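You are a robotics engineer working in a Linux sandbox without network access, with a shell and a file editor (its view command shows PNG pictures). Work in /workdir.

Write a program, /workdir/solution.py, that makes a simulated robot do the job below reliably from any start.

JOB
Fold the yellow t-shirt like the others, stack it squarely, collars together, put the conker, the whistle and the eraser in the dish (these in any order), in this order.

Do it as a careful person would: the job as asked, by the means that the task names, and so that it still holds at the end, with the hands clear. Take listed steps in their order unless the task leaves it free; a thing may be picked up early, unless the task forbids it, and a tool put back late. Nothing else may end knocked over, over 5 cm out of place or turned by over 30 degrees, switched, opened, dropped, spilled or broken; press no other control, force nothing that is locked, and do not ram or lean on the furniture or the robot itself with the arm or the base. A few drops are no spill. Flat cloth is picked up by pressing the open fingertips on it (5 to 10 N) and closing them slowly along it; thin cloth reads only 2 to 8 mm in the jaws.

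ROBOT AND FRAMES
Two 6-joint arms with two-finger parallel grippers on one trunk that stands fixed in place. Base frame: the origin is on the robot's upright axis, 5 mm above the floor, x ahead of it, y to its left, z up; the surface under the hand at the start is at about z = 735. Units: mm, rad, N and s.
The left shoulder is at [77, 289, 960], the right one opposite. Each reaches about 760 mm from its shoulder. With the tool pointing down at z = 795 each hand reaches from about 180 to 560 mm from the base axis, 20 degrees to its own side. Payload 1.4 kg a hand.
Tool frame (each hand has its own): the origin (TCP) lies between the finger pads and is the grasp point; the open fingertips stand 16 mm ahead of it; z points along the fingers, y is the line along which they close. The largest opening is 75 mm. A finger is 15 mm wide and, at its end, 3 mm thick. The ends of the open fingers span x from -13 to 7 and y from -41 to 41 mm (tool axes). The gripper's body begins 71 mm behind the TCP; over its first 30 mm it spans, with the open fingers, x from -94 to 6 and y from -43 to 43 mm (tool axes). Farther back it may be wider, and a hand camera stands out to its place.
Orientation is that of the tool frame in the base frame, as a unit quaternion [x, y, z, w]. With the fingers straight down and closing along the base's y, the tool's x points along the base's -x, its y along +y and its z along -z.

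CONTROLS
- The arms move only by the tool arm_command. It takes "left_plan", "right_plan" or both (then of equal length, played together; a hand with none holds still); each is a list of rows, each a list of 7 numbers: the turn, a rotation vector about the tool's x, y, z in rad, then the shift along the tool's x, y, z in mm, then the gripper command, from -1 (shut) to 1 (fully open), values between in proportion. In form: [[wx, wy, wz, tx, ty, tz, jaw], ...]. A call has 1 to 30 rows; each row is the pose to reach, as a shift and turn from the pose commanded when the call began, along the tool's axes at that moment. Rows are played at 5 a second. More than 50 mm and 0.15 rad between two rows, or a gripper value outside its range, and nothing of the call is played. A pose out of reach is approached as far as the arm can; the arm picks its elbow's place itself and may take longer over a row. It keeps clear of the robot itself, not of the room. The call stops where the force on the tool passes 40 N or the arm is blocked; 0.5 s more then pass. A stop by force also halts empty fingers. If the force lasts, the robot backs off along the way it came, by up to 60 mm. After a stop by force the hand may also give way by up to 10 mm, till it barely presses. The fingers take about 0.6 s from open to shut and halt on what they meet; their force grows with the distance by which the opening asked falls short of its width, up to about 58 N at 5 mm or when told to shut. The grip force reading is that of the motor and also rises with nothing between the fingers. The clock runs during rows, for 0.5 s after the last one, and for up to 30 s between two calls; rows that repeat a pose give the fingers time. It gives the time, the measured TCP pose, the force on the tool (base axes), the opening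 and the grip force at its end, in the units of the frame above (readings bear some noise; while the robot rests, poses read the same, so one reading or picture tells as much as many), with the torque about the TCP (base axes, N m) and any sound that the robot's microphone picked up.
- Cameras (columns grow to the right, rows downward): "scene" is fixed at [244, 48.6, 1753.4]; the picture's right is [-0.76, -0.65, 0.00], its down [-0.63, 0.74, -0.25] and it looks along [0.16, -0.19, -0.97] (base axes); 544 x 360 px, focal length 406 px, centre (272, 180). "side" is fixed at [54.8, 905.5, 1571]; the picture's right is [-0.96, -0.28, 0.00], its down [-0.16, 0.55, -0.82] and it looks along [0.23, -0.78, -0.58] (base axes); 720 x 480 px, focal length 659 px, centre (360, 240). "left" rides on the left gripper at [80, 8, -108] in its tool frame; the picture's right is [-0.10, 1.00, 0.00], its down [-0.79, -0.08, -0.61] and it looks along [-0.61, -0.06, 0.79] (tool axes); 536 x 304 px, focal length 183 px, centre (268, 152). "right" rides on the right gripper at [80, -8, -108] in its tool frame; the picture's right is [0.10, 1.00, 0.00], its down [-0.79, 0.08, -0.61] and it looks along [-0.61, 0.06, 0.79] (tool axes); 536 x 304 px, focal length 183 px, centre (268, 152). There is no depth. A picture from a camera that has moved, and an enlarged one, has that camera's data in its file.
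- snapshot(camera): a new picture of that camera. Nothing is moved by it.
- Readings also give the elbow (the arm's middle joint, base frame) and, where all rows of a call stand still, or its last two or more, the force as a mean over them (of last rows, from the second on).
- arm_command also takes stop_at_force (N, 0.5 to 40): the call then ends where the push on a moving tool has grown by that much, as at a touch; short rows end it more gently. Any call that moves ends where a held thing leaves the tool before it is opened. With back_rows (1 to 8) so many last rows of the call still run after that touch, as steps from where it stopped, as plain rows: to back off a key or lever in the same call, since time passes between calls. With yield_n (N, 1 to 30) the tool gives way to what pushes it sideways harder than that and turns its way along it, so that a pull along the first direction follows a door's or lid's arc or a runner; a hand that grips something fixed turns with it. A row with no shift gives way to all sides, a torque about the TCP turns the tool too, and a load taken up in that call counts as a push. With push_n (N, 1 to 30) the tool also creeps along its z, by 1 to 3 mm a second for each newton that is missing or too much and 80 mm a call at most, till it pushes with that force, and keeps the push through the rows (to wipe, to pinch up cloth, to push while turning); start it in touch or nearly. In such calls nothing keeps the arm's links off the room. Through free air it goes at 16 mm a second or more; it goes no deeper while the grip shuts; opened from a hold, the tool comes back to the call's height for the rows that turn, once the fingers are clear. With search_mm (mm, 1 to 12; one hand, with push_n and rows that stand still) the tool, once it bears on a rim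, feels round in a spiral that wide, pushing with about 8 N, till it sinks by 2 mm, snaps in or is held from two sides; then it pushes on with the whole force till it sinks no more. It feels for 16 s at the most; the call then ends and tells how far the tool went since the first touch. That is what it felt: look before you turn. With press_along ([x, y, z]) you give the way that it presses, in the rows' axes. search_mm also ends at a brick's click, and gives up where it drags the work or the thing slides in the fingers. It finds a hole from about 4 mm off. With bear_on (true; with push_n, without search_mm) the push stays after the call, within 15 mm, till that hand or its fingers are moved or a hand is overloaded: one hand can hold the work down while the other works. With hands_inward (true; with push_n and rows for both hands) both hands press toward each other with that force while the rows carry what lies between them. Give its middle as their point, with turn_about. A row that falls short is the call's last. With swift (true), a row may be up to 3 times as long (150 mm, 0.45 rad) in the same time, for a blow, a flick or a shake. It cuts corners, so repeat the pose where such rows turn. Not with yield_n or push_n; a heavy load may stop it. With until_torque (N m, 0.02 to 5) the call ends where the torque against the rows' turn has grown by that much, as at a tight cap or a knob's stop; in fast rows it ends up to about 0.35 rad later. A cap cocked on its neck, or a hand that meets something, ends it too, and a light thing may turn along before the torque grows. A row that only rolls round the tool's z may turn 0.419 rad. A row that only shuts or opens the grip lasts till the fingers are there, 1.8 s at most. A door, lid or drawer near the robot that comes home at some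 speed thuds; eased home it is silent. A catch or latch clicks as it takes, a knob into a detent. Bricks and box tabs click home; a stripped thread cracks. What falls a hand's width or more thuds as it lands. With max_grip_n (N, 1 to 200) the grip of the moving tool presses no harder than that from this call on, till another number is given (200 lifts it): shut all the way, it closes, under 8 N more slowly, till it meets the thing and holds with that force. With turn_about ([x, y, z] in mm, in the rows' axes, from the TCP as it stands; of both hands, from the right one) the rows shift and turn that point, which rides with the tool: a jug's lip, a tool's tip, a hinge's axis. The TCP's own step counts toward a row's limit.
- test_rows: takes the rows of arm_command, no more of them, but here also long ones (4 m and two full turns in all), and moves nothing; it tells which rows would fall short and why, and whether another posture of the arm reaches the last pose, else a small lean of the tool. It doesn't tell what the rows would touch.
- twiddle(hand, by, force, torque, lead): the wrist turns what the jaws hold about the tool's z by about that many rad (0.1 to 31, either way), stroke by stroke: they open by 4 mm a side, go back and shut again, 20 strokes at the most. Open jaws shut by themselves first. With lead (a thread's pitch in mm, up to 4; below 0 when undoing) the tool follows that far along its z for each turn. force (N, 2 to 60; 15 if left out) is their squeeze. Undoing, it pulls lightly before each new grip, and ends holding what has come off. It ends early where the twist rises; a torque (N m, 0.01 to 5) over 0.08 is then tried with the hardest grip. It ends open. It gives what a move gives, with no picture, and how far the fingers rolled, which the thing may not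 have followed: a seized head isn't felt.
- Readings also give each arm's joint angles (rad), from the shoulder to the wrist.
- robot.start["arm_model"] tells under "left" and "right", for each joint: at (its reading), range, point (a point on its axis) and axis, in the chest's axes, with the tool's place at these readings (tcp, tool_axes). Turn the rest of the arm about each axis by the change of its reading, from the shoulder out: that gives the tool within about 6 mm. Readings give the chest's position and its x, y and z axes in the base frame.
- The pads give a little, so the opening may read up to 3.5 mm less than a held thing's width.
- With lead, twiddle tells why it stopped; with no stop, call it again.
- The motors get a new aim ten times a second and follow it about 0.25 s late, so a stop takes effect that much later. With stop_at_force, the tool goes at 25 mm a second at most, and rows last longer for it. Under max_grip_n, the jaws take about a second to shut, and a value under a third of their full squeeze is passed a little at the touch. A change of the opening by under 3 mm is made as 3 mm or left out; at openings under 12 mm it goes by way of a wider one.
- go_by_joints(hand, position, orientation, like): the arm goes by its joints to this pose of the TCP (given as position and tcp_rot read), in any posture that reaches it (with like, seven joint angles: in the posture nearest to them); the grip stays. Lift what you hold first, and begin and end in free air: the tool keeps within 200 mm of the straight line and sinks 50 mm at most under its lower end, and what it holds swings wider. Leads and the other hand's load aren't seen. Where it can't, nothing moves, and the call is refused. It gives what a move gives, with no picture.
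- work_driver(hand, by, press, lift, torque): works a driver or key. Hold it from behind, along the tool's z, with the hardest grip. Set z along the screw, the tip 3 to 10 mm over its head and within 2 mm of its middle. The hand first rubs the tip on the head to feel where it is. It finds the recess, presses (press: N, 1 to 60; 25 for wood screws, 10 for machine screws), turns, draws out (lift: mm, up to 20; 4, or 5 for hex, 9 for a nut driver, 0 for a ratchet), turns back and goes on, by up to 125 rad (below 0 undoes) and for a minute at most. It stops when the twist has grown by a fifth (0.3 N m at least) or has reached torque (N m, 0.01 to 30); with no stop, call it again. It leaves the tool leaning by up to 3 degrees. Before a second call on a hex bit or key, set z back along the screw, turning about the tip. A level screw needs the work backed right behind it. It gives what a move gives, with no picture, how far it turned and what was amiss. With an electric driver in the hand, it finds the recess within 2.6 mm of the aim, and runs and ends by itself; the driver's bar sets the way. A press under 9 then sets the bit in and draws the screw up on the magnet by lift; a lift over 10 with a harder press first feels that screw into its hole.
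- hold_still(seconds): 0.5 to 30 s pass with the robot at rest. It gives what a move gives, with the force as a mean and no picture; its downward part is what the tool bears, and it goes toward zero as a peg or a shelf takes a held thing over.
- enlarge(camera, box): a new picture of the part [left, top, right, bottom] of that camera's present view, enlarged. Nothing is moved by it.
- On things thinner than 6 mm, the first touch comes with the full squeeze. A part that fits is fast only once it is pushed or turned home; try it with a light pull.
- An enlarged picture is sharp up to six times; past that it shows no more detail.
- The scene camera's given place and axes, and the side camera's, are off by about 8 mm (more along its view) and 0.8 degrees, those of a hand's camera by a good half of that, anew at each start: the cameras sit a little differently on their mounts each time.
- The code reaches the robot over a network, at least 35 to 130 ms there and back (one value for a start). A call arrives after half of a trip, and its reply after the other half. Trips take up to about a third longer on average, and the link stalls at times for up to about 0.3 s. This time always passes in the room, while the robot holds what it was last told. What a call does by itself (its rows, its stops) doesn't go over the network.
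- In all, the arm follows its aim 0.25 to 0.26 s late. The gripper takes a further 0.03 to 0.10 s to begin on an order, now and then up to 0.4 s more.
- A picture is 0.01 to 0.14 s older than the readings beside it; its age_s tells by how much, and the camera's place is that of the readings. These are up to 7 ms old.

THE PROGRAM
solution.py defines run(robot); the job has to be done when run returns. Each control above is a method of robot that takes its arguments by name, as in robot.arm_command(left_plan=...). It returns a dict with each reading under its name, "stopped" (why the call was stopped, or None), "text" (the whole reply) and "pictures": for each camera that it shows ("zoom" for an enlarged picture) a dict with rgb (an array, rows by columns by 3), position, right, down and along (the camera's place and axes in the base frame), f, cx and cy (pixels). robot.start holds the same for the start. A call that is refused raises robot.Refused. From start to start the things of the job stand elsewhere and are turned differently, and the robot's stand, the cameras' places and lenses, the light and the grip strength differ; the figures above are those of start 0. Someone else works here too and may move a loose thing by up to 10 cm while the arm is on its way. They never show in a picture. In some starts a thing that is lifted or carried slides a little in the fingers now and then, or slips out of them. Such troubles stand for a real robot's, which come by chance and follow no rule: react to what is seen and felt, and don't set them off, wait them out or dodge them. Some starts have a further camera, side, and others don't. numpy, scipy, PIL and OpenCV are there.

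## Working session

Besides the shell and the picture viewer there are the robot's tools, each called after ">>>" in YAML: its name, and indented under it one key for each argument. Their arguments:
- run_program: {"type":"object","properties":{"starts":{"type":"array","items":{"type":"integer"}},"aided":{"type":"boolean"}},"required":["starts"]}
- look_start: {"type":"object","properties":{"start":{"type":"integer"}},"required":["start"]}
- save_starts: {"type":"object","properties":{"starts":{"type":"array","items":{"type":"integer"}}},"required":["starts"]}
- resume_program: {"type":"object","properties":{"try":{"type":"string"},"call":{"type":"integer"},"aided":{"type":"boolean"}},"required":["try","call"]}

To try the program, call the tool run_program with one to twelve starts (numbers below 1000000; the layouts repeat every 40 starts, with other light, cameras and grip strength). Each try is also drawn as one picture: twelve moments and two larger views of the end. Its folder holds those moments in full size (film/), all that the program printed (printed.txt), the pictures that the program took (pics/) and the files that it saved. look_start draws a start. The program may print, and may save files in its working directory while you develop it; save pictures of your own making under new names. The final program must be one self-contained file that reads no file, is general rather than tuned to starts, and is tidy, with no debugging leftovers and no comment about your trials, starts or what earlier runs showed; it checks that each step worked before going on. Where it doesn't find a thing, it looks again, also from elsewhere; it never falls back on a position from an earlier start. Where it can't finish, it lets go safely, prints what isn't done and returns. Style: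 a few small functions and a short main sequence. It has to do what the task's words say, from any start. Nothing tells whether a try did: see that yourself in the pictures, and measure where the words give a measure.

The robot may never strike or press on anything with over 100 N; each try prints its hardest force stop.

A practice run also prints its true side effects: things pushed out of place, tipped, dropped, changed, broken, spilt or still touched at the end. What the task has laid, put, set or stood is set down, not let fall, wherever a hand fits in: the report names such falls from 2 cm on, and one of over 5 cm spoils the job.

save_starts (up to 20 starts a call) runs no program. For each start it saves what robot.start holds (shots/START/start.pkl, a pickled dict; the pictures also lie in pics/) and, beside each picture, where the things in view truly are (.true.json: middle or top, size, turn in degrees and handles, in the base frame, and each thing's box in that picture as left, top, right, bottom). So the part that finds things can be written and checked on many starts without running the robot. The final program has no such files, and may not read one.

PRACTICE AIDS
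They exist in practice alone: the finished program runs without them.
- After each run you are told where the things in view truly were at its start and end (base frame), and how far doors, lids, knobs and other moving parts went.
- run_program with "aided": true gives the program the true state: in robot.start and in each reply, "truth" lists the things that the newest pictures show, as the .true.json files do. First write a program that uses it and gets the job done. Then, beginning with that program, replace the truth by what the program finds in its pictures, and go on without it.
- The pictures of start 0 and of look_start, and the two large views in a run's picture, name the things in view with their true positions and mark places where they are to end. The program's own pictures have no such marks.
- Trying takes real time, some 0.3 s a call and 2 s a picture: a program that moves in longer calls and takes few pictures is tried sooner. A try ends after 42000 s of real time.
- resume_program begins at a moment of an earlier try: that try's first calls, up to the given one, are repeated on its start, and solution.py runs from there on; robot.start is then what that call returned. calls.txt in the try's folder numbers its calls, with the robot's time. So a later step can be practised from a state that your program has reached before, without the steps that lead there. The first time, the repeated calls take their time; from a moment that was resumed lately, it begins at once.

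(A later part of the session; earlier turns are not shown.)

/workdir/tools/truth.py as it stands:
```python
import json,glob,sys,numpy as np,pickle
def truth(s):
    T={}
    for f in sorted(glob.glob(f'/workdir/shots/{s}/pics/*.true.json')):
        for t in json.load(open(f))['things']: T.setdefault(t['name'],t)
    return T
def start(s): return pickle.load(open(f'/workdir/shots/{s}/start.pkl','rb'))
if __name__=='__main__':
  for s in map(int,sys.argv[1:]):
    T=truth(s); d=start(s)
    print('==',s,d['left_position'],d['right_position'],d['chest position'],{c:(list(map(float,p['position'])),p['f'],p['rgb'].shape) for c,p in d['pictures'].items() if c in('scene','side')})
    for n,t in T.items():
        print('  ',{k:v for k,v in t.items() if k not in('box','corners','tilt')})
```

```bash
cd /workdir && cat dev/p3.py dev/p4.py dev/x0.py dev/e8.py dev/e7.py mk.sh; cat tools/dry.sh tools/sum.sh
```

```text
# ---------------------------------------------------------------- getting ready

def ready_pose(hand):
    return Pose(np.array([370.0, 330.0 * SIDE[hand], 995.0]), tool_axes(5 * SIDE[hand], 20))


def parked_pose(hand):
    return Pose(np.array([130.0, 620.0 * SIDE[hand], 995.0]), tool_axes(78 * SIDE[hand], 20))


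def get_ready(body, hands=HANDS):
    body.swing(**{hand: ready_pose(hand) for hand in hands})


def park(body, hands=HANDS):
    """Take the hands out of the scene camera's view of the work."""
    hands = [hand for hand in hands if np.linalg.norm(body.arms[hand].tip - parked_pose(hand).tip) > 40]
    if hands:
        get_ready(body, hands)
        body.swing(**{hand: parked_pose(hand) for hand in hands})


# Views of the spread shirt: the fingertips in its frame, then the tool's heading and tilt.
GAUGE_VIEWS = {
    "left": [(250, 0, 200, 0, 0), (120, 0, 150, 0, -15), (250, -100, 150, -30, 20),
             (330, -94, 60, 0, 40), (215, 0, 60, -60, 20), (215, 0, 60, 60, 0)],
    "right": [(100, -250, 200, 45, 20), (150, -330, 120, 0, 0), (150, -330, 120, 120, 0),
              (100, -250, 120, 70, 10), (215, -190, 90, 45, 40), (60, -110, 90, 75, 40)],
}


def calibrate(body, eyes):
    """Find the shirt, and learn from it how the arms and the cameras are off."""
    park(body)
    picture = eyes.take("scene")
    shirt = spot_shirt([picture])
    views = [(picture, *register(picture, shirt))]
    for hand, arm in body.arms.items():
        get_ready(body, [hand])
        for count, (*place, heading, tilt) in enumerate(GAUGE_VIEWS[hand]):
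            body.glide(240, **{hand: arm.leaned(shirt.at(*place), tool_axes(heading, tilt), OPEN)})
            picture = eyes.take(hand)
            views.append((picture, *register(picture, shirt)))
            if count % 3 == 2:
                shirt = adjust(eyes, shirt, views)
        park(body, [hand])
    return shirt


# ---------------------------------------------------------------- pile, dish and small things

Kind = namedtuple("Kind", "length width height colour")
PILE = Kind(222, 180, 62, "green")
DISH = Kind(125, 105, 28, "dish")
DISH_FLOOR = 4.0
THING_COUNT = 3
THING_HEIGHT = 22.0
TRUNK_FRONT = 172.0


def rectangle(length, width):
    return mirrored([(-length / 2, width / 2), (length / 2, width / 2)])


class Scene:
    """What has been seen on the table: the pile, the dish and the small things."""

    def __init__(self, body, eyes, height):
        self.body, self.eyes, self.height = body, eyes, height
        self.pile = self.dish = None
        self.pile_height = PILE.height
        self.things = []

    def find(self, picture, kind):
        """The frame, on the table, of the pile or the dish; None if the picture doesn't show it whole."""
        for blob in picture.blobs(kind.colour, self.height + 0.85 * kind.height):
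            if abs(blob.length / kind.length - 1) < 0.13 and abs(blob.width / kind.width - 1) < 0.13:
                return Frame(blob.frame.at(0, 0, -0.85 * kind.height), blob.frame.heading)
        return None

    def find_things(self, picture):
        ground = picture.mask("table") | picture.mask("dish")
        ring = 38 * np.array([[level(angle) for angle in range(0, 360, 10)]])
        return [blob._replace(points=thinned(blob.points, 4)) for blob in picture.blobs("warm", self.height + THING_HEIGHT / 2)
                if blob.width > 12 and blob.length > 20 and np.linalg.norm(blob.core - self.dish.origin) < 480
                and (self.in_dish(blob) or blob.length < 105 and picture.sample(ground, blob.core + ring).mean() > 0.25)]

    def in_dish(self, thing):
        return np.all(np.abs(self.dish.local(thing.core)[:2]) < [DISH.length / 2, DISH.width / 2])

    def loose(self):
        return [thing for thing in self.things if not self.in_dish(thing)]

    def survey(self):
        park(self.body)
        wide = self.eyes.look("scene")
        self.pile = self.find(wide, PILE) or self.pile
        self.dish = self.find(wide, DISH) or self.dish
        if not self.pile or not self.dish:
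            raise Trouble("the pile or the dish is not to be seen")
        close = self.eyes.close_up(self.dish.origin + [60, 130, 0], 330)
        self.pile = self.find(close, PILE) or self.pile
        self.dish = self.find(close, DISH) or self.dish
        self.things = self.find_things(close)

    def obstacles(self):
        """Points on top of what a hand must not touch."""
        pile = self.pile.world(dotted(rectangle(PILE.length + 20, PILE.width + 20), self.pile_height)[::10])
        dish = self.dish.world(dotted(rectangle(DISH.length - 6, DISH.width - 6), DISH.height)[::5])
        return np.vstack([pile, dish, *(thing.points + THING_HEIGHT / 2 * UP for thing in self.things)])


def clearance(pose, obstacles, held=()):
    """How far the hand, and the points it holds, keep from the trunk, the obstacles and all under them."""
    half = pose.jaw / 2
    balls = [(x, side * y, z, radius) for side in (-1, 1) for x, y, z, radius in (
        (-2, half, -4, 6), (-8, half + 4, -25, 10), (-22, half + 12, -55, 20), (-84, 45, -102, 18), (-12, 45, -102, 18))]
    balls = np.array([*balls, (*BOOM, 30), *((*point, 1) for point in held)])
    centres = pose.tip + balls[:, :3] @ pose.axes.T
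    apart = centres[:, None] - obstacles
    apart[..., 2] = np.maximum(apart[..., 2], 0)
    return (np.minimum(np.sqrt((apart**2).sum(axis=2).min(axis=1)), centres[:, 0] - TRUNK_FRONT) - balls[:, 3]).min()


def plan_grasp(scene, thing, hands):
    """The arm, pose and tilt for taking a thing at its thickest place."""
    obstacles, options = scene.obstacles(), []
    for hand, heading in product(hands, thing.frame.heading + np.arange(0, 360, 15)):
        arm, frame = scene.body.arms[hand], Frame(thing.core, heading)
        along, across, _ = frame.local(thing.points).T
        band = across[abs(along) < 9]
        for tilt, spare in product((0, 10, -10, 20, -20, 30), (36, 20)):
            pose = Pose(frame.at(-2, (band.max() + band.min()) / 2, 5 - THING_HEIGHT / 2), tool_axes(heading, tilt),
                        min(np.ptp(band) + spare, OPEN))
            if arm.reaches(pose.tip, pose.axes, 0.12):
                options.append((min(clearance(pose, obstacles), 10) + spare / 5 - np.ptp(band) / 3 - np.ptp(across) / 6
                                - abs(tilt) / 10 - abs(arm.solve(pose.tip, pose.axes)[5]), arm, pose, tilt))
    if not options:
        raise Trouble("a small thing is out of reach")
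    return max(options, key=lambda option: option[0])[1:]


def take(scene, thing, hands):
    """Pick a thing up after a look from just above it: (arm, tilt, the thing's points in the tool's axes)."""
    body = scene.body
    scene.things = [other for other in scene.things if other is not thing]
    arm, pose, tilt = plan_grasp(scene, thing, hands)
    get_ready(body, [arm.hand])
    for _ in range(4):
        body.swing(**{arm.hand: arm.above(pose, 140)})
        body.glide(**{arm.hand: arm.above(pose, 55)})
        seen = [(np.linalg.norm(other.core - thing.core), other) for other in scene.find_things(scene.eyes.look(arm.hand))]
        distance, thing = min(seen, key=lambda pair: pair[0], default=(np.inf, None))
        if distance > 25:
            raise Trouble("a small thing is no longer where it was")
        hovering, (_, pose, tilt) = pose, plan_grasp(scene, thing, [arm.hand])
        if np.linalg.norm(turn_of(pose.axes @ hovering.axes.T)) < 0.8:
            break
        body.glide(**{arm.hand: arm.above(hovering, 140)})
    else:
        body.swing(**{arm.hand: arm.above(pose, 140)})
    body.glide(80, **{arm.hand: [arm.above(pose, 40), pose, pose, pose._replace(jaw=0), pose._replace(jaw=0)]})
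    if arm.gap < 8:
        raise Trouble("the fingers missed a small thing")
    return arm, tilt, (thinned(thing.points, 6) - pose.tip) @ pose.axes


def carry(scene, arm, end, held):
    """Carry what is held to a pose, no higher than needed to clear all that is on the way."""
    start, obstacles = arm.goal, scene.obstacles()
    way = [Pose(tip, forward(arm.hand, joints + arm.offsets)[1], 0) for tip, joints in
           zip(np.linspace(start.tip, end.tip, 16), np.linspace(arm.joints, arm.solve(end.tip, end.axes), 16))]
    for height in (45, 65, 90, 115, 140):
        raised = [arm.above(pose, height) for pose in way]
        if min(clearance(pose._replace(jaw=arm.gap), obstacles, held) for pose in raised) > 14:
            break
    scene.body.glide(100, **{arm.hand: [*raised, arm.above(end, 12), arm.above(end, 4), end]})


def move_thing(scene, thing, hands, spots):
    """Take a thing and set it down on one of the spots, given as (point, merit), where there is room."""
    arm, tilt, held = take(scene, thing, hands)
    middle = (held.min(axis=0) + held.max(axis=0)) / 2
    obstacles, options = scene.obstacles(), []
    for (point, merit), angle, more in product(spots, range(0, 360, 15), (0, 12, -12, 24)):
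        axes = tool_axes(scene.dish.heading + angle, tilt + more)
        pose = Pose(point - axes @ middle * [1, 1, 0] + 5 * UP, axes, arm.gap + 12)
        if tilt + more < 38 and arm.reaches(pose.tip, axes, 0.12):
            across = np.ptp(held @ axes.T @ level(scene.dish.heading + 90))
            options.append((min(clearance(pose, obstacles, held), 8) + merit - abs(more) / 10 - across / 3, pose))
    if not options:
        raise Trouble("no place for a small thing is in reach")
    pose = max(options, key=lambda option: option[0])[1]
    carry(scene, arm, pose._replace(jaw=0), held)
    scene.body.glide(60, **{arm.hand: [pose._replace(jaw=0, press=1.5), pose, pose, pose, arm.above(pose, 50)]})
    scene.body.glide(**{arm.hand: arm.above(pose, 140)})


def let_go(body):
    """Open the hands where they are, and lift them clear."""
    for hand, arm in body.arms.items():
        with suppress(Trouble):
            body.glide(**{hand: [arm.goal._replace(jaw=min(arm.gap + 15, OPEN), press=0.0)] * 2})
            body.glide(**{hand: arm.above(arm.goal, np.clip(900 - arm.tip[2], 1, 130))})


def dish_spots(dish, thing):
    """Places in the dish: the long things lie side by side at one end, the round one at the other."""
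    slots = [(-21, -20), (-21, 20)] if thing.length > 1.4 * thing.width else [(31, 0)]
    return [(dish.at(along + ahead, left + aside, DISH_FLOOR), -np.hypot(ahead, aside) / 3)
            for (along, left), ahead, aside in product(slots, (-4, 0, 4), (-4, 0, 4))]


def fill_dish(scene):
    """Put the small things in the dish one by one."""
    placed = failed = 0
    for _ in range(12):
        scene.survey()
        loose = sorted(scene.loose(), key=lambda thing: scene.body.right.stretch(thing.core))
        if not loose:
            break
        try:
            thing = loose[failed % len(loose)]
            print("THING", thing.core, round(thing.length), round(thing.width))
            move_thing(scene, thing, ["right"], dish_spots(scene.dish, thing))
            placed += 1
        except Trouble as trouble:
            print("Trying again, as", trouble)
            failed += 1
            let_go(scene.body)
    if scene.loose() or placed < THING_COUNT:
        raise Trouble("not all of the small things were found and put in the dish")

import sys,pickle,traceback
np.set_printoptions(precision=1,suppress=True,linewidth=200)
class X: pass
def truth_all(robot):
    T={}
    for c in('scene','side'):
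        if c in X.cams:
            for t in robot.snapshot(camera=c).get('truth',[]): T[t['name']]=t
    return T
def true_shirt(T):
    t=T['yellow t-shirt']; c=np.array(t['own_corners']); o=(c[0]+c[1])/2; o[2]=T['conker']['foot_top_z'][0]
    return Frame(o,heading_of(np.array(t['neck'])-o))
def zoom(cam,P,rad,tag=None):
    if cam not in X.cams: return
    c=X.cams[cam]; d=np.asarray(P)-c['position']; z=d@c['along']; u,v=c['cx']+c['f']*(d@c['right'])/z,c['cy']+c['f']*(d@c['down'])/z
    r=rad*c['f']/z; H,W=c['rgb'].shape[:2]; r=min(r,H/2-1,W/3-1); u=np.clip(u,1.5*r,W-1.5*r); v=np.clip(v,r,H-r)
    try: rep=X.robot.enlarge(camera=cam,box=[int(u-1.5*r),int(v-r),int(u+1.5*r),int(v+r)])
    except X.robot.Refused as e: print('zoom refused',e); return
    if tag: cv2.imwrite(f'x_{tag}_{cam}.png',rep['pictures']['zoom']['rgb'][...,::-1])
    return rep
def snap(cam,tag):
    if cam=='side' and cam not in X.cams: return
    rep=X.robot.snapshot(camera=cam); cv2.imwrite(f'x_{tag}_{cam}.png',rep['pictures'][cam]['rgb'][...,::-1]); return rep
def report(tag,rep,F):
    for t in (rep or {}).get('truth',[]):
        if t['name']=='yellow t-shirt':
            print('SHIRT',tag,'corners',F.local(np.array(t['own_corners'])).round().astype(int).tolist(),'neck',F.local(np.array(t['neck'])).round(),'top',round(t['top_z']-F.origin[2]),'open',t.get('lies_open'),'size',t.get('size')); pickle.dump(rep['truth'],open(tag+'.pkl','wb')); return t
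def run(robot):
    fake=type(robot).__name__=='Fake'
    if not fake: sys.stdout=open('out.txt','w',buffering=1)
    X.robot=robot; X.cams=robot.start['pictures']; X.id=start_id(robot); X.fake=fake
    body=Body(robot); eyes=Eyes(body); X.body=body; X.eyes=eyes
    try:
        if fake:
            global spot_shirt,register,adjust
            X.T=truth_all(robot); spot_shirt=lambda p:true_shirt(X.T); register=lambda *a:(); adjust=lambda e,s,v:s; shirt=calibrate(body,eyes)
        else: shirt=calibrate(body,eyes); X.T=truth_all(robot)
        try: X.true=true_shirt(X.T)
        except KeyError: X.true=shirt
        print('CAL',shirt.origin-X.true.origin,round(shirt.heading-X.true.heading,1),np.degrees(body.left.offsets),np.degrees(body.right.offsets))
        experiment(body,eyes,shirt)
    except Exception: traceback.print_exc(file=sys.stdout)
    sys.stdout=sys.__stdout__

OLD=dict(old=1,K=dict(bS=-92,bH=-68,zr=186,eff=-71,inset=14,g2=70,tl2=20,slack=-4,fold=228,back=17,run=200,hang=212))
VARIANTS={3:OLD,9:OLD,14:OLD,1:dict(zr=180),7:dict(tr=5,hr=70),8:dict(tight=10),12:dict(gM=45,zr=180),4:dict(zr=200)}
def shot(tag,frame=None):
    if X.fake: return
    if tag.startswith('pinch'): X.n+=1; snap(tag[5:],'p%d'%X.n)
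    elif tag=='slid': snap('scene','0slid')
    elif tag=='1top': pass
    elif frame: report('half',zoom('scene',frame.at(335,0),290,tag),frame)
    else: zoom('side' if 'side' in X.cams else 'scene',(X.body.left.tip+X.body.right.tip)/2*[1,1,0]+[0,0,900],260,tag)
def top_view(scene):
    pic=X.eyes.close_up(scene.pile.at(0,0,70),230); ch=Chart(Frame(scene.pile.at(0,0,78),scene.pile.heading),160,150,1.0)
    im=np.uint8(pic.sample(pic.rgb,ch.points)).transpose(1,0,2)[::-1,::-1,::-1].copy()
    cv2.rectangle(im,(150-95,160-115),(150+95,160+115),(255,0,255),1); cv2.imwrite('x_top.png',im)
    L=scene.pile.local(next(pic.blobs('yellow',scene.height+72)).points); print('FINAL',L.min(0)[:2].round(),L.max(0)[:2].round(),np.ptp(L,axis=0)[:2].round())
def experiment(body,eyes,shirt):
    X.n=0; V=VARIANTS.get(X.id,{})
    for k,v in V.items(): setattr(J,k,v)
    for k,v in V.get('K',{}).items(): setattr(K,k,v)
    print('OLD' if 'old' in V else V)
    if X.fake:
        global refind_shirt,see_half
        refind_shirt=lambda p,s,n,r:s; see_half=lambda p,h:(h,J.ac,432)
    scene=Scene(body,eyes,shirt.origin[2]); scene.survey(); floor=Floor(scene,shirt)
    if 'old' in V and not X.fake:
        strip=plan_strip(scene,floor); take_fold_line(scene,shirt); fold_sides(scene,strip); stack(scene,*see_strip(scene,strip))
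    else:
        half=plan_half(scene,floor)
        print('PLAN',half.at(420,J.bS)[:2],half.heading,'rS',round(body.right.stretch(half.at(420,J.bS))),'last',half.at(J.ac,-J.b)[:2].round(),'blocking',sum(covered(half,t.core) for t in scene.things))
        clear_the_way(scene,floor,half,covered)
        fold_across(scene,bring_near(scene,shirt),half); fold_onto_pile(scene,half)
    park(body)
    if not X.fake:
        zoom('side',scene.pile.at(0,0,60),160,'9end'); report('end',zoom('scene',scene.pile.at(0,0,60),170,'9end'),scene.pile); top_view(scene)

VARIANTS={0:dict(inset=30,tl2=30,tr2=30),7:dict(inset=30,tl2=30,tr2=30),14:dict(inset=30,tl2=30,tr2=30,rows=12),1:dict(rows=12),3:dict(F2=12),12:dict(F2=12,inset=30,tl2=30,tr2=30),8:dict(F2=6.5),5:dict(aH=50),2:dict(bH=-70,gH=30,aH=26)}
def shot(tag):
    if X.fake: return
    if tag.startswith('pinch'): X.n+=1; snap(tag[5:],'p%d'%X.n)
    elif tag=='slid': snap('scene','0slid')
    elif tag=='1top': snap('right',tag)
    else: zoom('side' if 'side' in X.cams else 'scene',(X.body.left.tip+X.body.right.tip)/2*[1,1,0]+[0,0,860],260,tag)
def experiment(body,eyes,shirt):
    X.n=0
    for k,v in VARIANTS.get(X.id,{}).items(): setattr(K,k,v)
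    print(VARIANTS.get(X.id))
    if X.fake:
        global slide,refind_shirt
        refind_shirt=lambda p,s,n,r:s
    scene=Scene(body,eyes,shirt.origin[2]); scene.survey(); floor=Floor(scene,shirt); strip=plan_strip(scene,floor)
    print('PLAN',strip.origin[:2],strip.heading,'rL',round(body.left.stretch(strip.at(K.aS,-92))),'rM',round(body.right.stretch(strip.at(215,-92))),'blocking',sum(in_the_way(strip,t.core) for t in scene.things),'of',len(scene.things))
    im=np.uint8(np.clip(floor.room*3+60*(floor.room>0),0,255)); cv2.polylines(im,[floor.cells(strip.world(dotted(mirrored([(0,92),(453,92)]),0)))],True,128,2); cv2.imwrite('x_floor.png',im)
    clear_the_way(scene,floor,strip)
    take_fold_line(scene,shirt); fold_sides(scene,strip)
    if X.fake: X.robot.strip=strip
    middle,width=see_strip(scene,strip)
    if not X.fake: report('strip',zoom('scene',strip.at(225,0),260,'5strip'),strip)
    stack(scene,middle,width); park(body)
    if not X.fake:
        zoom('side',scene.pile.at(0,0,60),160,'9end'); t=report('end',zoom('scene',scene.pile.at(0,0,60),170,'9end'),scene.pile)
        b=next(eyes.close_up(scene.pile.at(0,0,70),220).blobs('yellow',scene.height+75)); L=scene.pile.local(b.points)
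        print('FINAL',L.min(0)[:2],L.max(0)[:2],round(b.frame.heading-scene.pile.heading))
    fill_dish(scene)
#!/bin/bash
cd /workdir; cat dev/p1.py dev/p2.py dev/p[3-9].py dev/keys.py dev/x0.py "$@" > solution.py
#!/bin/bash
cd /workdir; (python3 tools/fake.py 0 1 2 3 4 5 6 7 8 9 > /tmp/f1.txt 2>&1 & python3 tools/fake.py 10 11 12 13 14 15 16 17 18 19 > /tmp/f2.txt 2>&1; wait); cat /tmp/f1.txt /tmp/f2.txt | python3 -c "
import sys,re,collections
R=collections.defaultdict(dict)
for l in sys.stdin:
    l=l.strip()
    if l.startswith('START'): s=int(l.split()[1]); continue
    m=re.match(r'!!(ARMS|BEAM|TABLE) ([a-z_ <>]*) (-?\d+) ([a-zA-Z12]+(?: [a-zA-Z][a-zA-Z12]*)?)',l)
    if m: k=m[1]+' '+m[2]+': '+m[4]; R[k][s]=min(R[k].get(s,99),int(m[3]))
    elif re.search(r'!!|Trouble:|Error|Trying|${1:-XXX}',l): R[l[:90]][s]=R[l[:90]].get(s,0)+1
for k,v in R.items(): print(k,v)
"
#!/bin/bash
cd /workdir; for d in $(ls -d runs/$1_start* | sort -V); do echo -n "== ${d##*start} "; grep -v -E "^None|^CAL|^  File|^    |^Traceback|^THING|^PLAN|^SHOULDER|^FAR 0.0|${2:-XXX}" $d/out.txt | uniq | sed -E 's/ +/ /g; s/\. / /g; s/\.\]/]/g; s/, /,/g; s/PINCH (.)[a-z]*/P\1/; s/SHIRT //; s/ corners / /; s/ size None//; s/open //' | cut -c1-190 | tr '\n' '|'; echo; done
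```

```bash
cd /workdir && cat tools/fake.py tools/caps.py tools/top.py; ls view | head -100; ls runs/011_start0 runs/011_start0/film | head -80
```

```text
"""dry run: kinematic stand-in for the robot, to catch slips in the code and poses out of reach"""
import sys,os,traceback,importlib.util; sys.path[:0]=['/workdir/tools','/workdir/dev']
from truth import *
import lib0,caps
from lib0 import Rot,rv,ik,okpose
def say(*a): print(*a,file=sys.__stdout__)
class Fake:
    fake=True
    class Refused(Exception): pass
    def __init__(s,n):
        s.start=start(n); T=truth(n); T.setdefault('folded green t-shirt',dict(name='folded green t-shirt',**{2:dict(centre=[645,-207,0],yaw=-92),5:dict(centre=[615,-200,0],yaw=-90),8:dict(centre=[570,-100,0],yaw=-80)}.get(n,{}))); s.strip=None; s.shift=np.zeros(3); s.held={}; s.z=T['conker']['foot_top_z'][0]; s.T=list(T.values()); s.start['truth']=s.T; s.r=dict(s.start); s.t=0; s.n=0
        s.p={h:(np.array(s.r[h+'_position']),Rot.from_quat(s.r[h+'_tcp_rot']).as_matrix()) for h in lib0.HANDS}
    def arm_command(s,left_plan=None,right_plan=None,**kw):
        s.r=r=dict(s.r); n=len(left_plan or right_plan); Q={h:[np.array(r[h+'_joint angles'])]*n for h in lib0.HANDS}; s.n=' '.join(f.name for f in traceback.extract_stack()[-7:-3] if f.name not in('run','experiment','<module>','glide'))
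        for h,pl in(('left',left_plan),('right',right_plan)):
            if not pl: continue
            assert len(pl)<=30 and len(pl)==n
            p0,R0=s.p[h]; prev=np.zeros(7); bad=None
            for k,row in enumerate(map(np.array,pl)):
                if not kw.get('swift'): assert np.linalg.norm((row-prev)[3:6])<=50 and (Rot.from_rotvec(row[:3])*Rot.from_rotvec(prev[:3]).inv()).magnitude()<=0.15,(row,prev)
                prev=row; p,R=p0+R0@row[3:6],R0@rv(row[:3]); Q[h][k]=ik(h,p,R)[0]
                if not okpose(h,p,R,515): bad=(p,*ik(h,p,R))
            if bad: say('!!REACH',s.n,h,*bad)
            s.p[h]=(p,R); r[h+'_position']=list(p); r[h+'_tcp_rot']=list(Rot.from_matrix(R).as_quat()); r[h+'_finger_gap']=max(4,(row[6]+1)*37.5); r[h+'_joint angles']=list(ik(h,p,R)[0])
            tip=p+R@[4,0,16]
            if h in s.held:
                s.held[h]['centre']=[*tip[:2],s.z+10]
                if row[6]>-.99: del s.held[h]
            elif row[6]<-.99:
                for t in s.T:
                    if t['name'] in('conker','whistle','eraser') and np.linalg.norm(tip-t['centre'])<25: s.held[h]=t
            r[h+'_finger_gap']=max(21 if h in s.held else 5 if s.strip else 2,(row[6]+1)*37.5)
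            g=min(caps.beam(h,q) for q in Q[h])
            if g[0]<0: say('!!BEAM',s.n,h,round(g[0]),g[1],p)
            g=min(caps.table(h,q,s.z) for q in Q[h])
            if g[0]<-15: say('!!TABLE',s.n,h,round(g[0]),g[1],p)
        g=min((*caps.gap(a,b),k) for k,(a,b) in enumerate(zip(Q['left'],Q['right'])))
        if g[0]<15: say('!!ARMS',s.n,round(g[0]),*g[1:],'of',n,s.p['left'][0],s.p['right'][0])
        s.t+=n*.2+.6; r['clock']=s.t; r['stopped']=None
        r.pop('arm_model',None)
        return r
    def cam(s,camera):
        if camera not in s.start['pictures']: raise s.Refused('no camera')
        c=dict(s.start['pictures'][camera])
        if camera in s.p:
            p0,R0=np.array(s.start[camera+'_position']),Rot.from_quat(s.start[camera+'_tcp_rot']).as_matrix(); p,R=s.p[camera]; Q=R@R0.T
            c['position']=p+Q@(c['position']-p0)
            for k in('right','down','along'): c[k]=Q@c[k]
        return c
    def render(s,c,H,W):
        m=s.m; T={t['name']:t for t in s.T}; u,v=np.meshgrid(np.arange(W)+.5,np.arange(H)+.5)
        rays=((u-c['cx'])/c['f'])[...,None]*c['right']+((v-c['cy'])/c['f'])[...,None]*c['down']+c['along']; im=np.full((H,W,3),150,np.uint8)
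        def draw(F,poly,h,col):
            P=c['position']+rays*((s.z+h-c['position'][2])/np.minimum(rays[...,2:],-1e-4)); L=F.local(P)[...,:2]; o=poly.min(0)-2
            ras=m.cv2.fillPoly(np.zeros(tuple((np.ptp(poly,axis=0)+5).astype(int)[::-1]),np.uint8),[np.int32(np.round(poly-o))],1)
            im[m.cv2.remap(ras,np.float32(np.clip(L-o,-9,9999)),None,m.cv2.INTER_NEAREST)>0]=col
        fr=lambda n,d=0:m.Frame(np.array([*T[n]['centre'][:2],s.z]),T[n]['yaw']+d); sh=m.true_shirt(T); pile=fr('folded green t-shirt',90)
        draw(m.Frame(sh.origin,sh.heading/2),m.mirrored([(-40,900),(700,900)]),0,(115,128,135))
        draw(m.Frame(pile.origin,sh.heading/2),np.array([(170,-150),(170,290),(400,290),(400,-150)]),0,(200,200,198))
        if s.strip: draw(s.strip,m.mirrored([(0,92),(450,92)]),8,(182,165,105))
        else: draw(sh._replace(origin=sh.origin+s.shift),m.SHIRT,2.5,(182,165,105))
        draw(fr('dish'),m.rectangle(125,105),24,(75,122,124))
        for n,l,w in(('conker',30,30),('whistle',45,20),('eraser',45,22)): draw(fr(n),m.rectangle(l,w),11,(200,140,143))
        draw(pile,m.rectangle(222,180),53,(110,141,115))
        return dict(c,rgb=im)
    def snapshot(s,camera): c=s.cam(camera); return {'truth':s.T,'pictures':{camera:s.render(c,*c['rgb'].shape[:2])}}
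    def enlarge(s,camera,box):
        c=s.cam(camera); k=1.5; c.update(f=c['f']*k,cx=(c['cx']-box[0])*k,cy=(c['cy']-box[1])*k)
        return {'truth':s.T,'pictures':{'zoom':s.render(c,int((box[3]-box[1])*k),int((box[2]-box[0])*k))}}
    def go_by_joints(s,**k): say('!!REGAIN'); return s.r
    def test_rows(s,**k): return {}
    def hold_still(s,seconds): return s.r
if __name__=='__main__':
    sp=importlib.util.spec_from_file_location('sol','/workdir/solution.py'); m=importlib.util.module_from_spec(sp); sp.loader.exec_module(m)
    os.chdir('/tmp')
    for n in sys.argv[1:]:
        f=Fake(int(n)); f.m=m; say('START',n); m.run(f); sys.stdout=sys.__stdout__; say('  time %.0f'%f.t)
import sys,pickle,numpy as np; sys.path[:0]=['/workdir/dev']
from lib0 import MOUNT,rv
def frames(h,q):
    s=-1 if h=="left" else 1
    steps=[([0,0,0],[0,0,s],q[0]),([20,0,0],[0,1,0],q[1]),([0,0,264],[0,1,0],q[3]-np.pi/2),([245,0,60],[0,1,0],q[4]),([74,0,0],[0,0,-s],q[5]-np.pi/2),([0,0,0],[s,0,0],q[6])]
    p=MOUNT[h].copy();R=np.eye(3);F=[]
    for t,a,v in steps:
        p=p+R@t; R=R@rv(np.array(a)*v); F.append((p,R))
    F.append((p+R@[166.3,0,-44],R@np.array([[0,0,1],[0,1,0],[-1,0,0.]]))); return F
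X=pickle.load(open('/workdir/tools/coll.pkl','rb'))[0]; FR=[1,2,2,3,3,6,6,6,6,6]; TT=np.linspace(0,1,7)
NAMES=['upper','elbow','fore','w1','w2','hand','bodyA','bodyB','fingers','boom']
def balls(h,q):
    F=frames(h,q); L=X[:,None,:3]+TT[None,:,None]*(X[:,3:6]-X[:,:3])[:,None]
    return np.vstack([F[f][0]+L[c]@F[f][1].T for c,f in enumerate(FR)]),np.repeat(X[:,6],7)
def gap(ql,qr):
    (a,r),(b,_)=balls('left',ql),balls('right',qr); d=np.linalg.norm(a[:,None]-b,axis=2)-r[:,None]-r; i,j=np.unravel_index(d.argmin(),d.shape)
    return d.min(),NAMES[i//7],NAMES[j//7]
def beam(h,q):
    a,r=balls(h,q); a=a[21:]; r=r[21:]; dx=a[:,0]-170; dz=np.maximum(a[:,2]-880,800-a[:,2])
    d=np.hypot(np.maximum(dx,0),np.maximum(dz,0))+np.minimum(np.maximum(dx,dz),0)-r
    return d.min(),NAMES[3+d.argmin()//7]
def table(h,q,z):
    a,r=balls(h,q); d=a[:,2]-r-z; d[56:63]=99; return d.min(),NAMES[d.argmin()//7]
"""rectified end pictures: tools/top.py RUN out.png [strip]"""
import sys,glob,pickle,cv2,json,numpy as np,re
sys.path[:0]=['/workdir/tools']
from truth import *
ims=[]
for d in sorted(glob.glob(f'/workdir/runs/{sys.argv[1]}_start*'),key=lambda d:int(d.split('start')[1])):
    try: im=cv2.imread(d+'/x_top.png'); im.shape
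    except AttributeError: continue
    cv2.putText(im,d.split('start')[1],(4,18),0,.6,(255,255,255),2); ims.append(im)
n=6
while len(ims)%n: ims.append(ims[0]*0)
cv2.imwrite(sys.argv[2],np.vstack([np.hstack(ims[i:i+n]) for i in range(0,len(ims),n)]))
a.png
b.png
runs/011_start0:
calls.txt
end.pkl
film
film.png
out.txt
pics
printed.txt
solution.py
strip.pkl
x_1top_right.png
x_5strip_scene.png
x_6hang_side.png
x_7over_side.png
x_8laid_side.png
x_9end_scene.png
x_9end_side.png
x_floor.png
x_p1_right.png
x_p2_left.png
x_p3_left.png
x_p4_right.png

runs/011_start0/film:
00_0s.png
01_31s.png
02_55s.png
03_74s.png
04_98s.png
05_135s.png
06_153s.png
07_186s.png
08_223s.png
09_281s.png
10_303s.png
11_315s.png
```

View /workdir/start0/pics/000_scene.png

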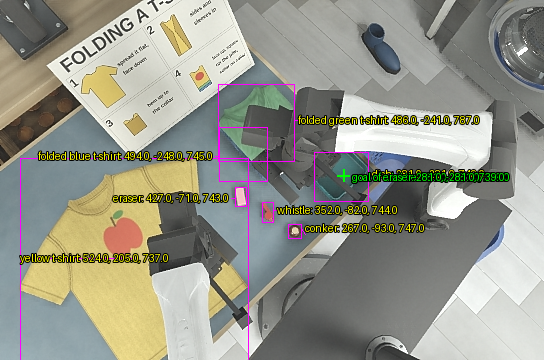

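View /workdir/start0/pics/000_side.png

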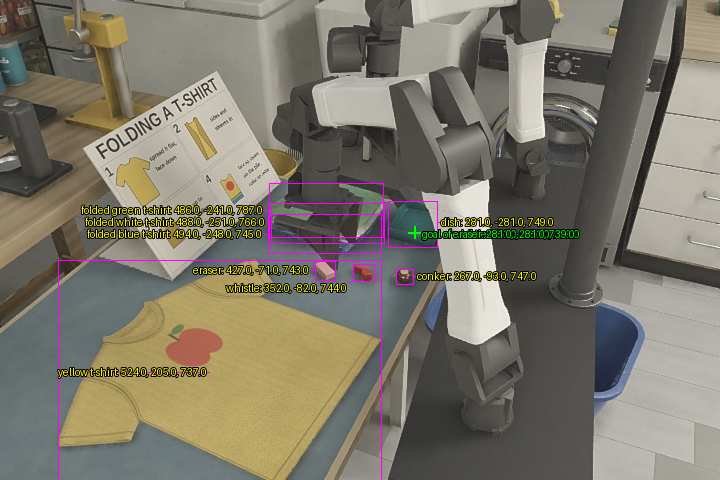

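```bash
cd /workdir && ./mk.sh dev/e8.py && time tools/dry.sh; grep -h "ARMS" /tmp/f1.txt /tmp/f2.txt | cut -c1-200 | head -20
```

```text
ARMS fold_onto_pile follow: bodyA bodyA {1: 14, 3: 14, 4: 12, 6: 14, 7: 8, 8: 0, 9: 0, 10: 8, 11: 13, 12: 9, 15: 15, 19: 15}
!!REACH calibrate right [473.5 -71.8 864.6] [ 0.5  1.2  0.   0.4  1.5  1.6 -0.2] 513.49742 {10: 1}
ARMS fold_onto_pile release: bodyA bodyA {10: 8}
ARMS fold_onto_pile follow: fingers bodyA {19: 12}
!!ARMS fold_onto_pile follow 14 bodyA bodyA 9 of 12 [535.6 -85.3 821.6] [ 681.  -105.3  832.5]
!!ARMS fold_onto_pile follow 14 bodyA bodyA 7 of 12 [488.3 -66.6 831.1] [638.8 -73.5 844.2]
!!ARMS fold_onto_pile follow 12 bodyA bodyA 10 of 11 [ 472.3 -180.8 1002.7] [ 616.8 -203.4 1011.3]
!!ARMS fold_onto_pile follow 15 bodyA bodyA 0 of 13 [476.4  -4.5 829.1] [625.7 -26.9 841.1]
!!ARMS fold_onto_pile follow 14 bodyA bodyA 10 of 11 [ 507.1 -111.9 1000.2] [ 648.3 -116.  1004.2]
!!ARMS fold_onto_pile follow 8 bodyA bodyA 5 of 6 [ 486.7 -146.1 1138.8] [ 625.3 -161.  1146.2]
!!ARMS fold_onto_pile follow 13 bodyA bodyA 0 of 11 [ 467.8 -293.5  996.3] [ 625.7 -305.1 1005.7]
!!ARMS fold_onto_pile follow 2 bodyA bodyA 7 of 8 [ 460.5  -54.9 1166.9] [ 608.1  -40.5 1163.9]
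!!ARMS fold_onto_pile follow 0 bodyA bodyA 1 of 11 [ 484.6 -200.4 1012. ] [ 639.8 -184.8 1017.5]
!!ARMS fold_onto_pile follow 0 bodyA bodyA 6 of 7 [ 415.3 -124.  1136. ] [ 560.3 -138.6 1157.6]
!!ARMS fold_onto_pile follow 6 bodyA bodyA 0 of 11 [ 405.9 -269.2  998.9] [ 565.  -282.  1005.5]
!!ARMS fold_onto_pile follow 8 bodyA bodyA 12 of 13 [ 522.7 -130.   818.3] [ 668.5 -129.5  829.1]
!!ARMS fold_onto_pile release 8 bodyA bodyA 0 of 9 [502.6 -86.7 941.6] [ 636.6 -151.9  965.7]
!!ARMS fold_onto_pile follow 13 bodyA bodyA 3 of 11 [ 463.6 -244.1  990.4] [ 614.6 -237.9  996.8]
!!ARMS fold_onto_pile follow 9 bodyA bodyA 6 of 12 [ 399.  -272.4  984.8] [ 548.8 -268.6  992.2]
!!ARMS fold_onto_pile follow 15 bodyA bodyA 11 of 12 [ 477.6 -162.3  983.7] [ 621.2 -190.2  992.4]
!!ARMS fold_onto_pile follow 15 bodyA bodyA 0 of 12 [485.1  -6.1 829.6] [632.3 -34.7 839. ]
!!ARMS fold_onto_pile follow 12 fingers bodyA 7 of 8 [ 477.2   72.2 1160.5] [ 617.2   84.  1148.5]
!!ARMS fold_onto_pile follow 15 bodyA bodyA 11 of 12 [513.3 -91.9 987.7] [653.3 -81.2 990.7]
real	1m45.866s
user	2m12.226s
sys	0m3.498s
```

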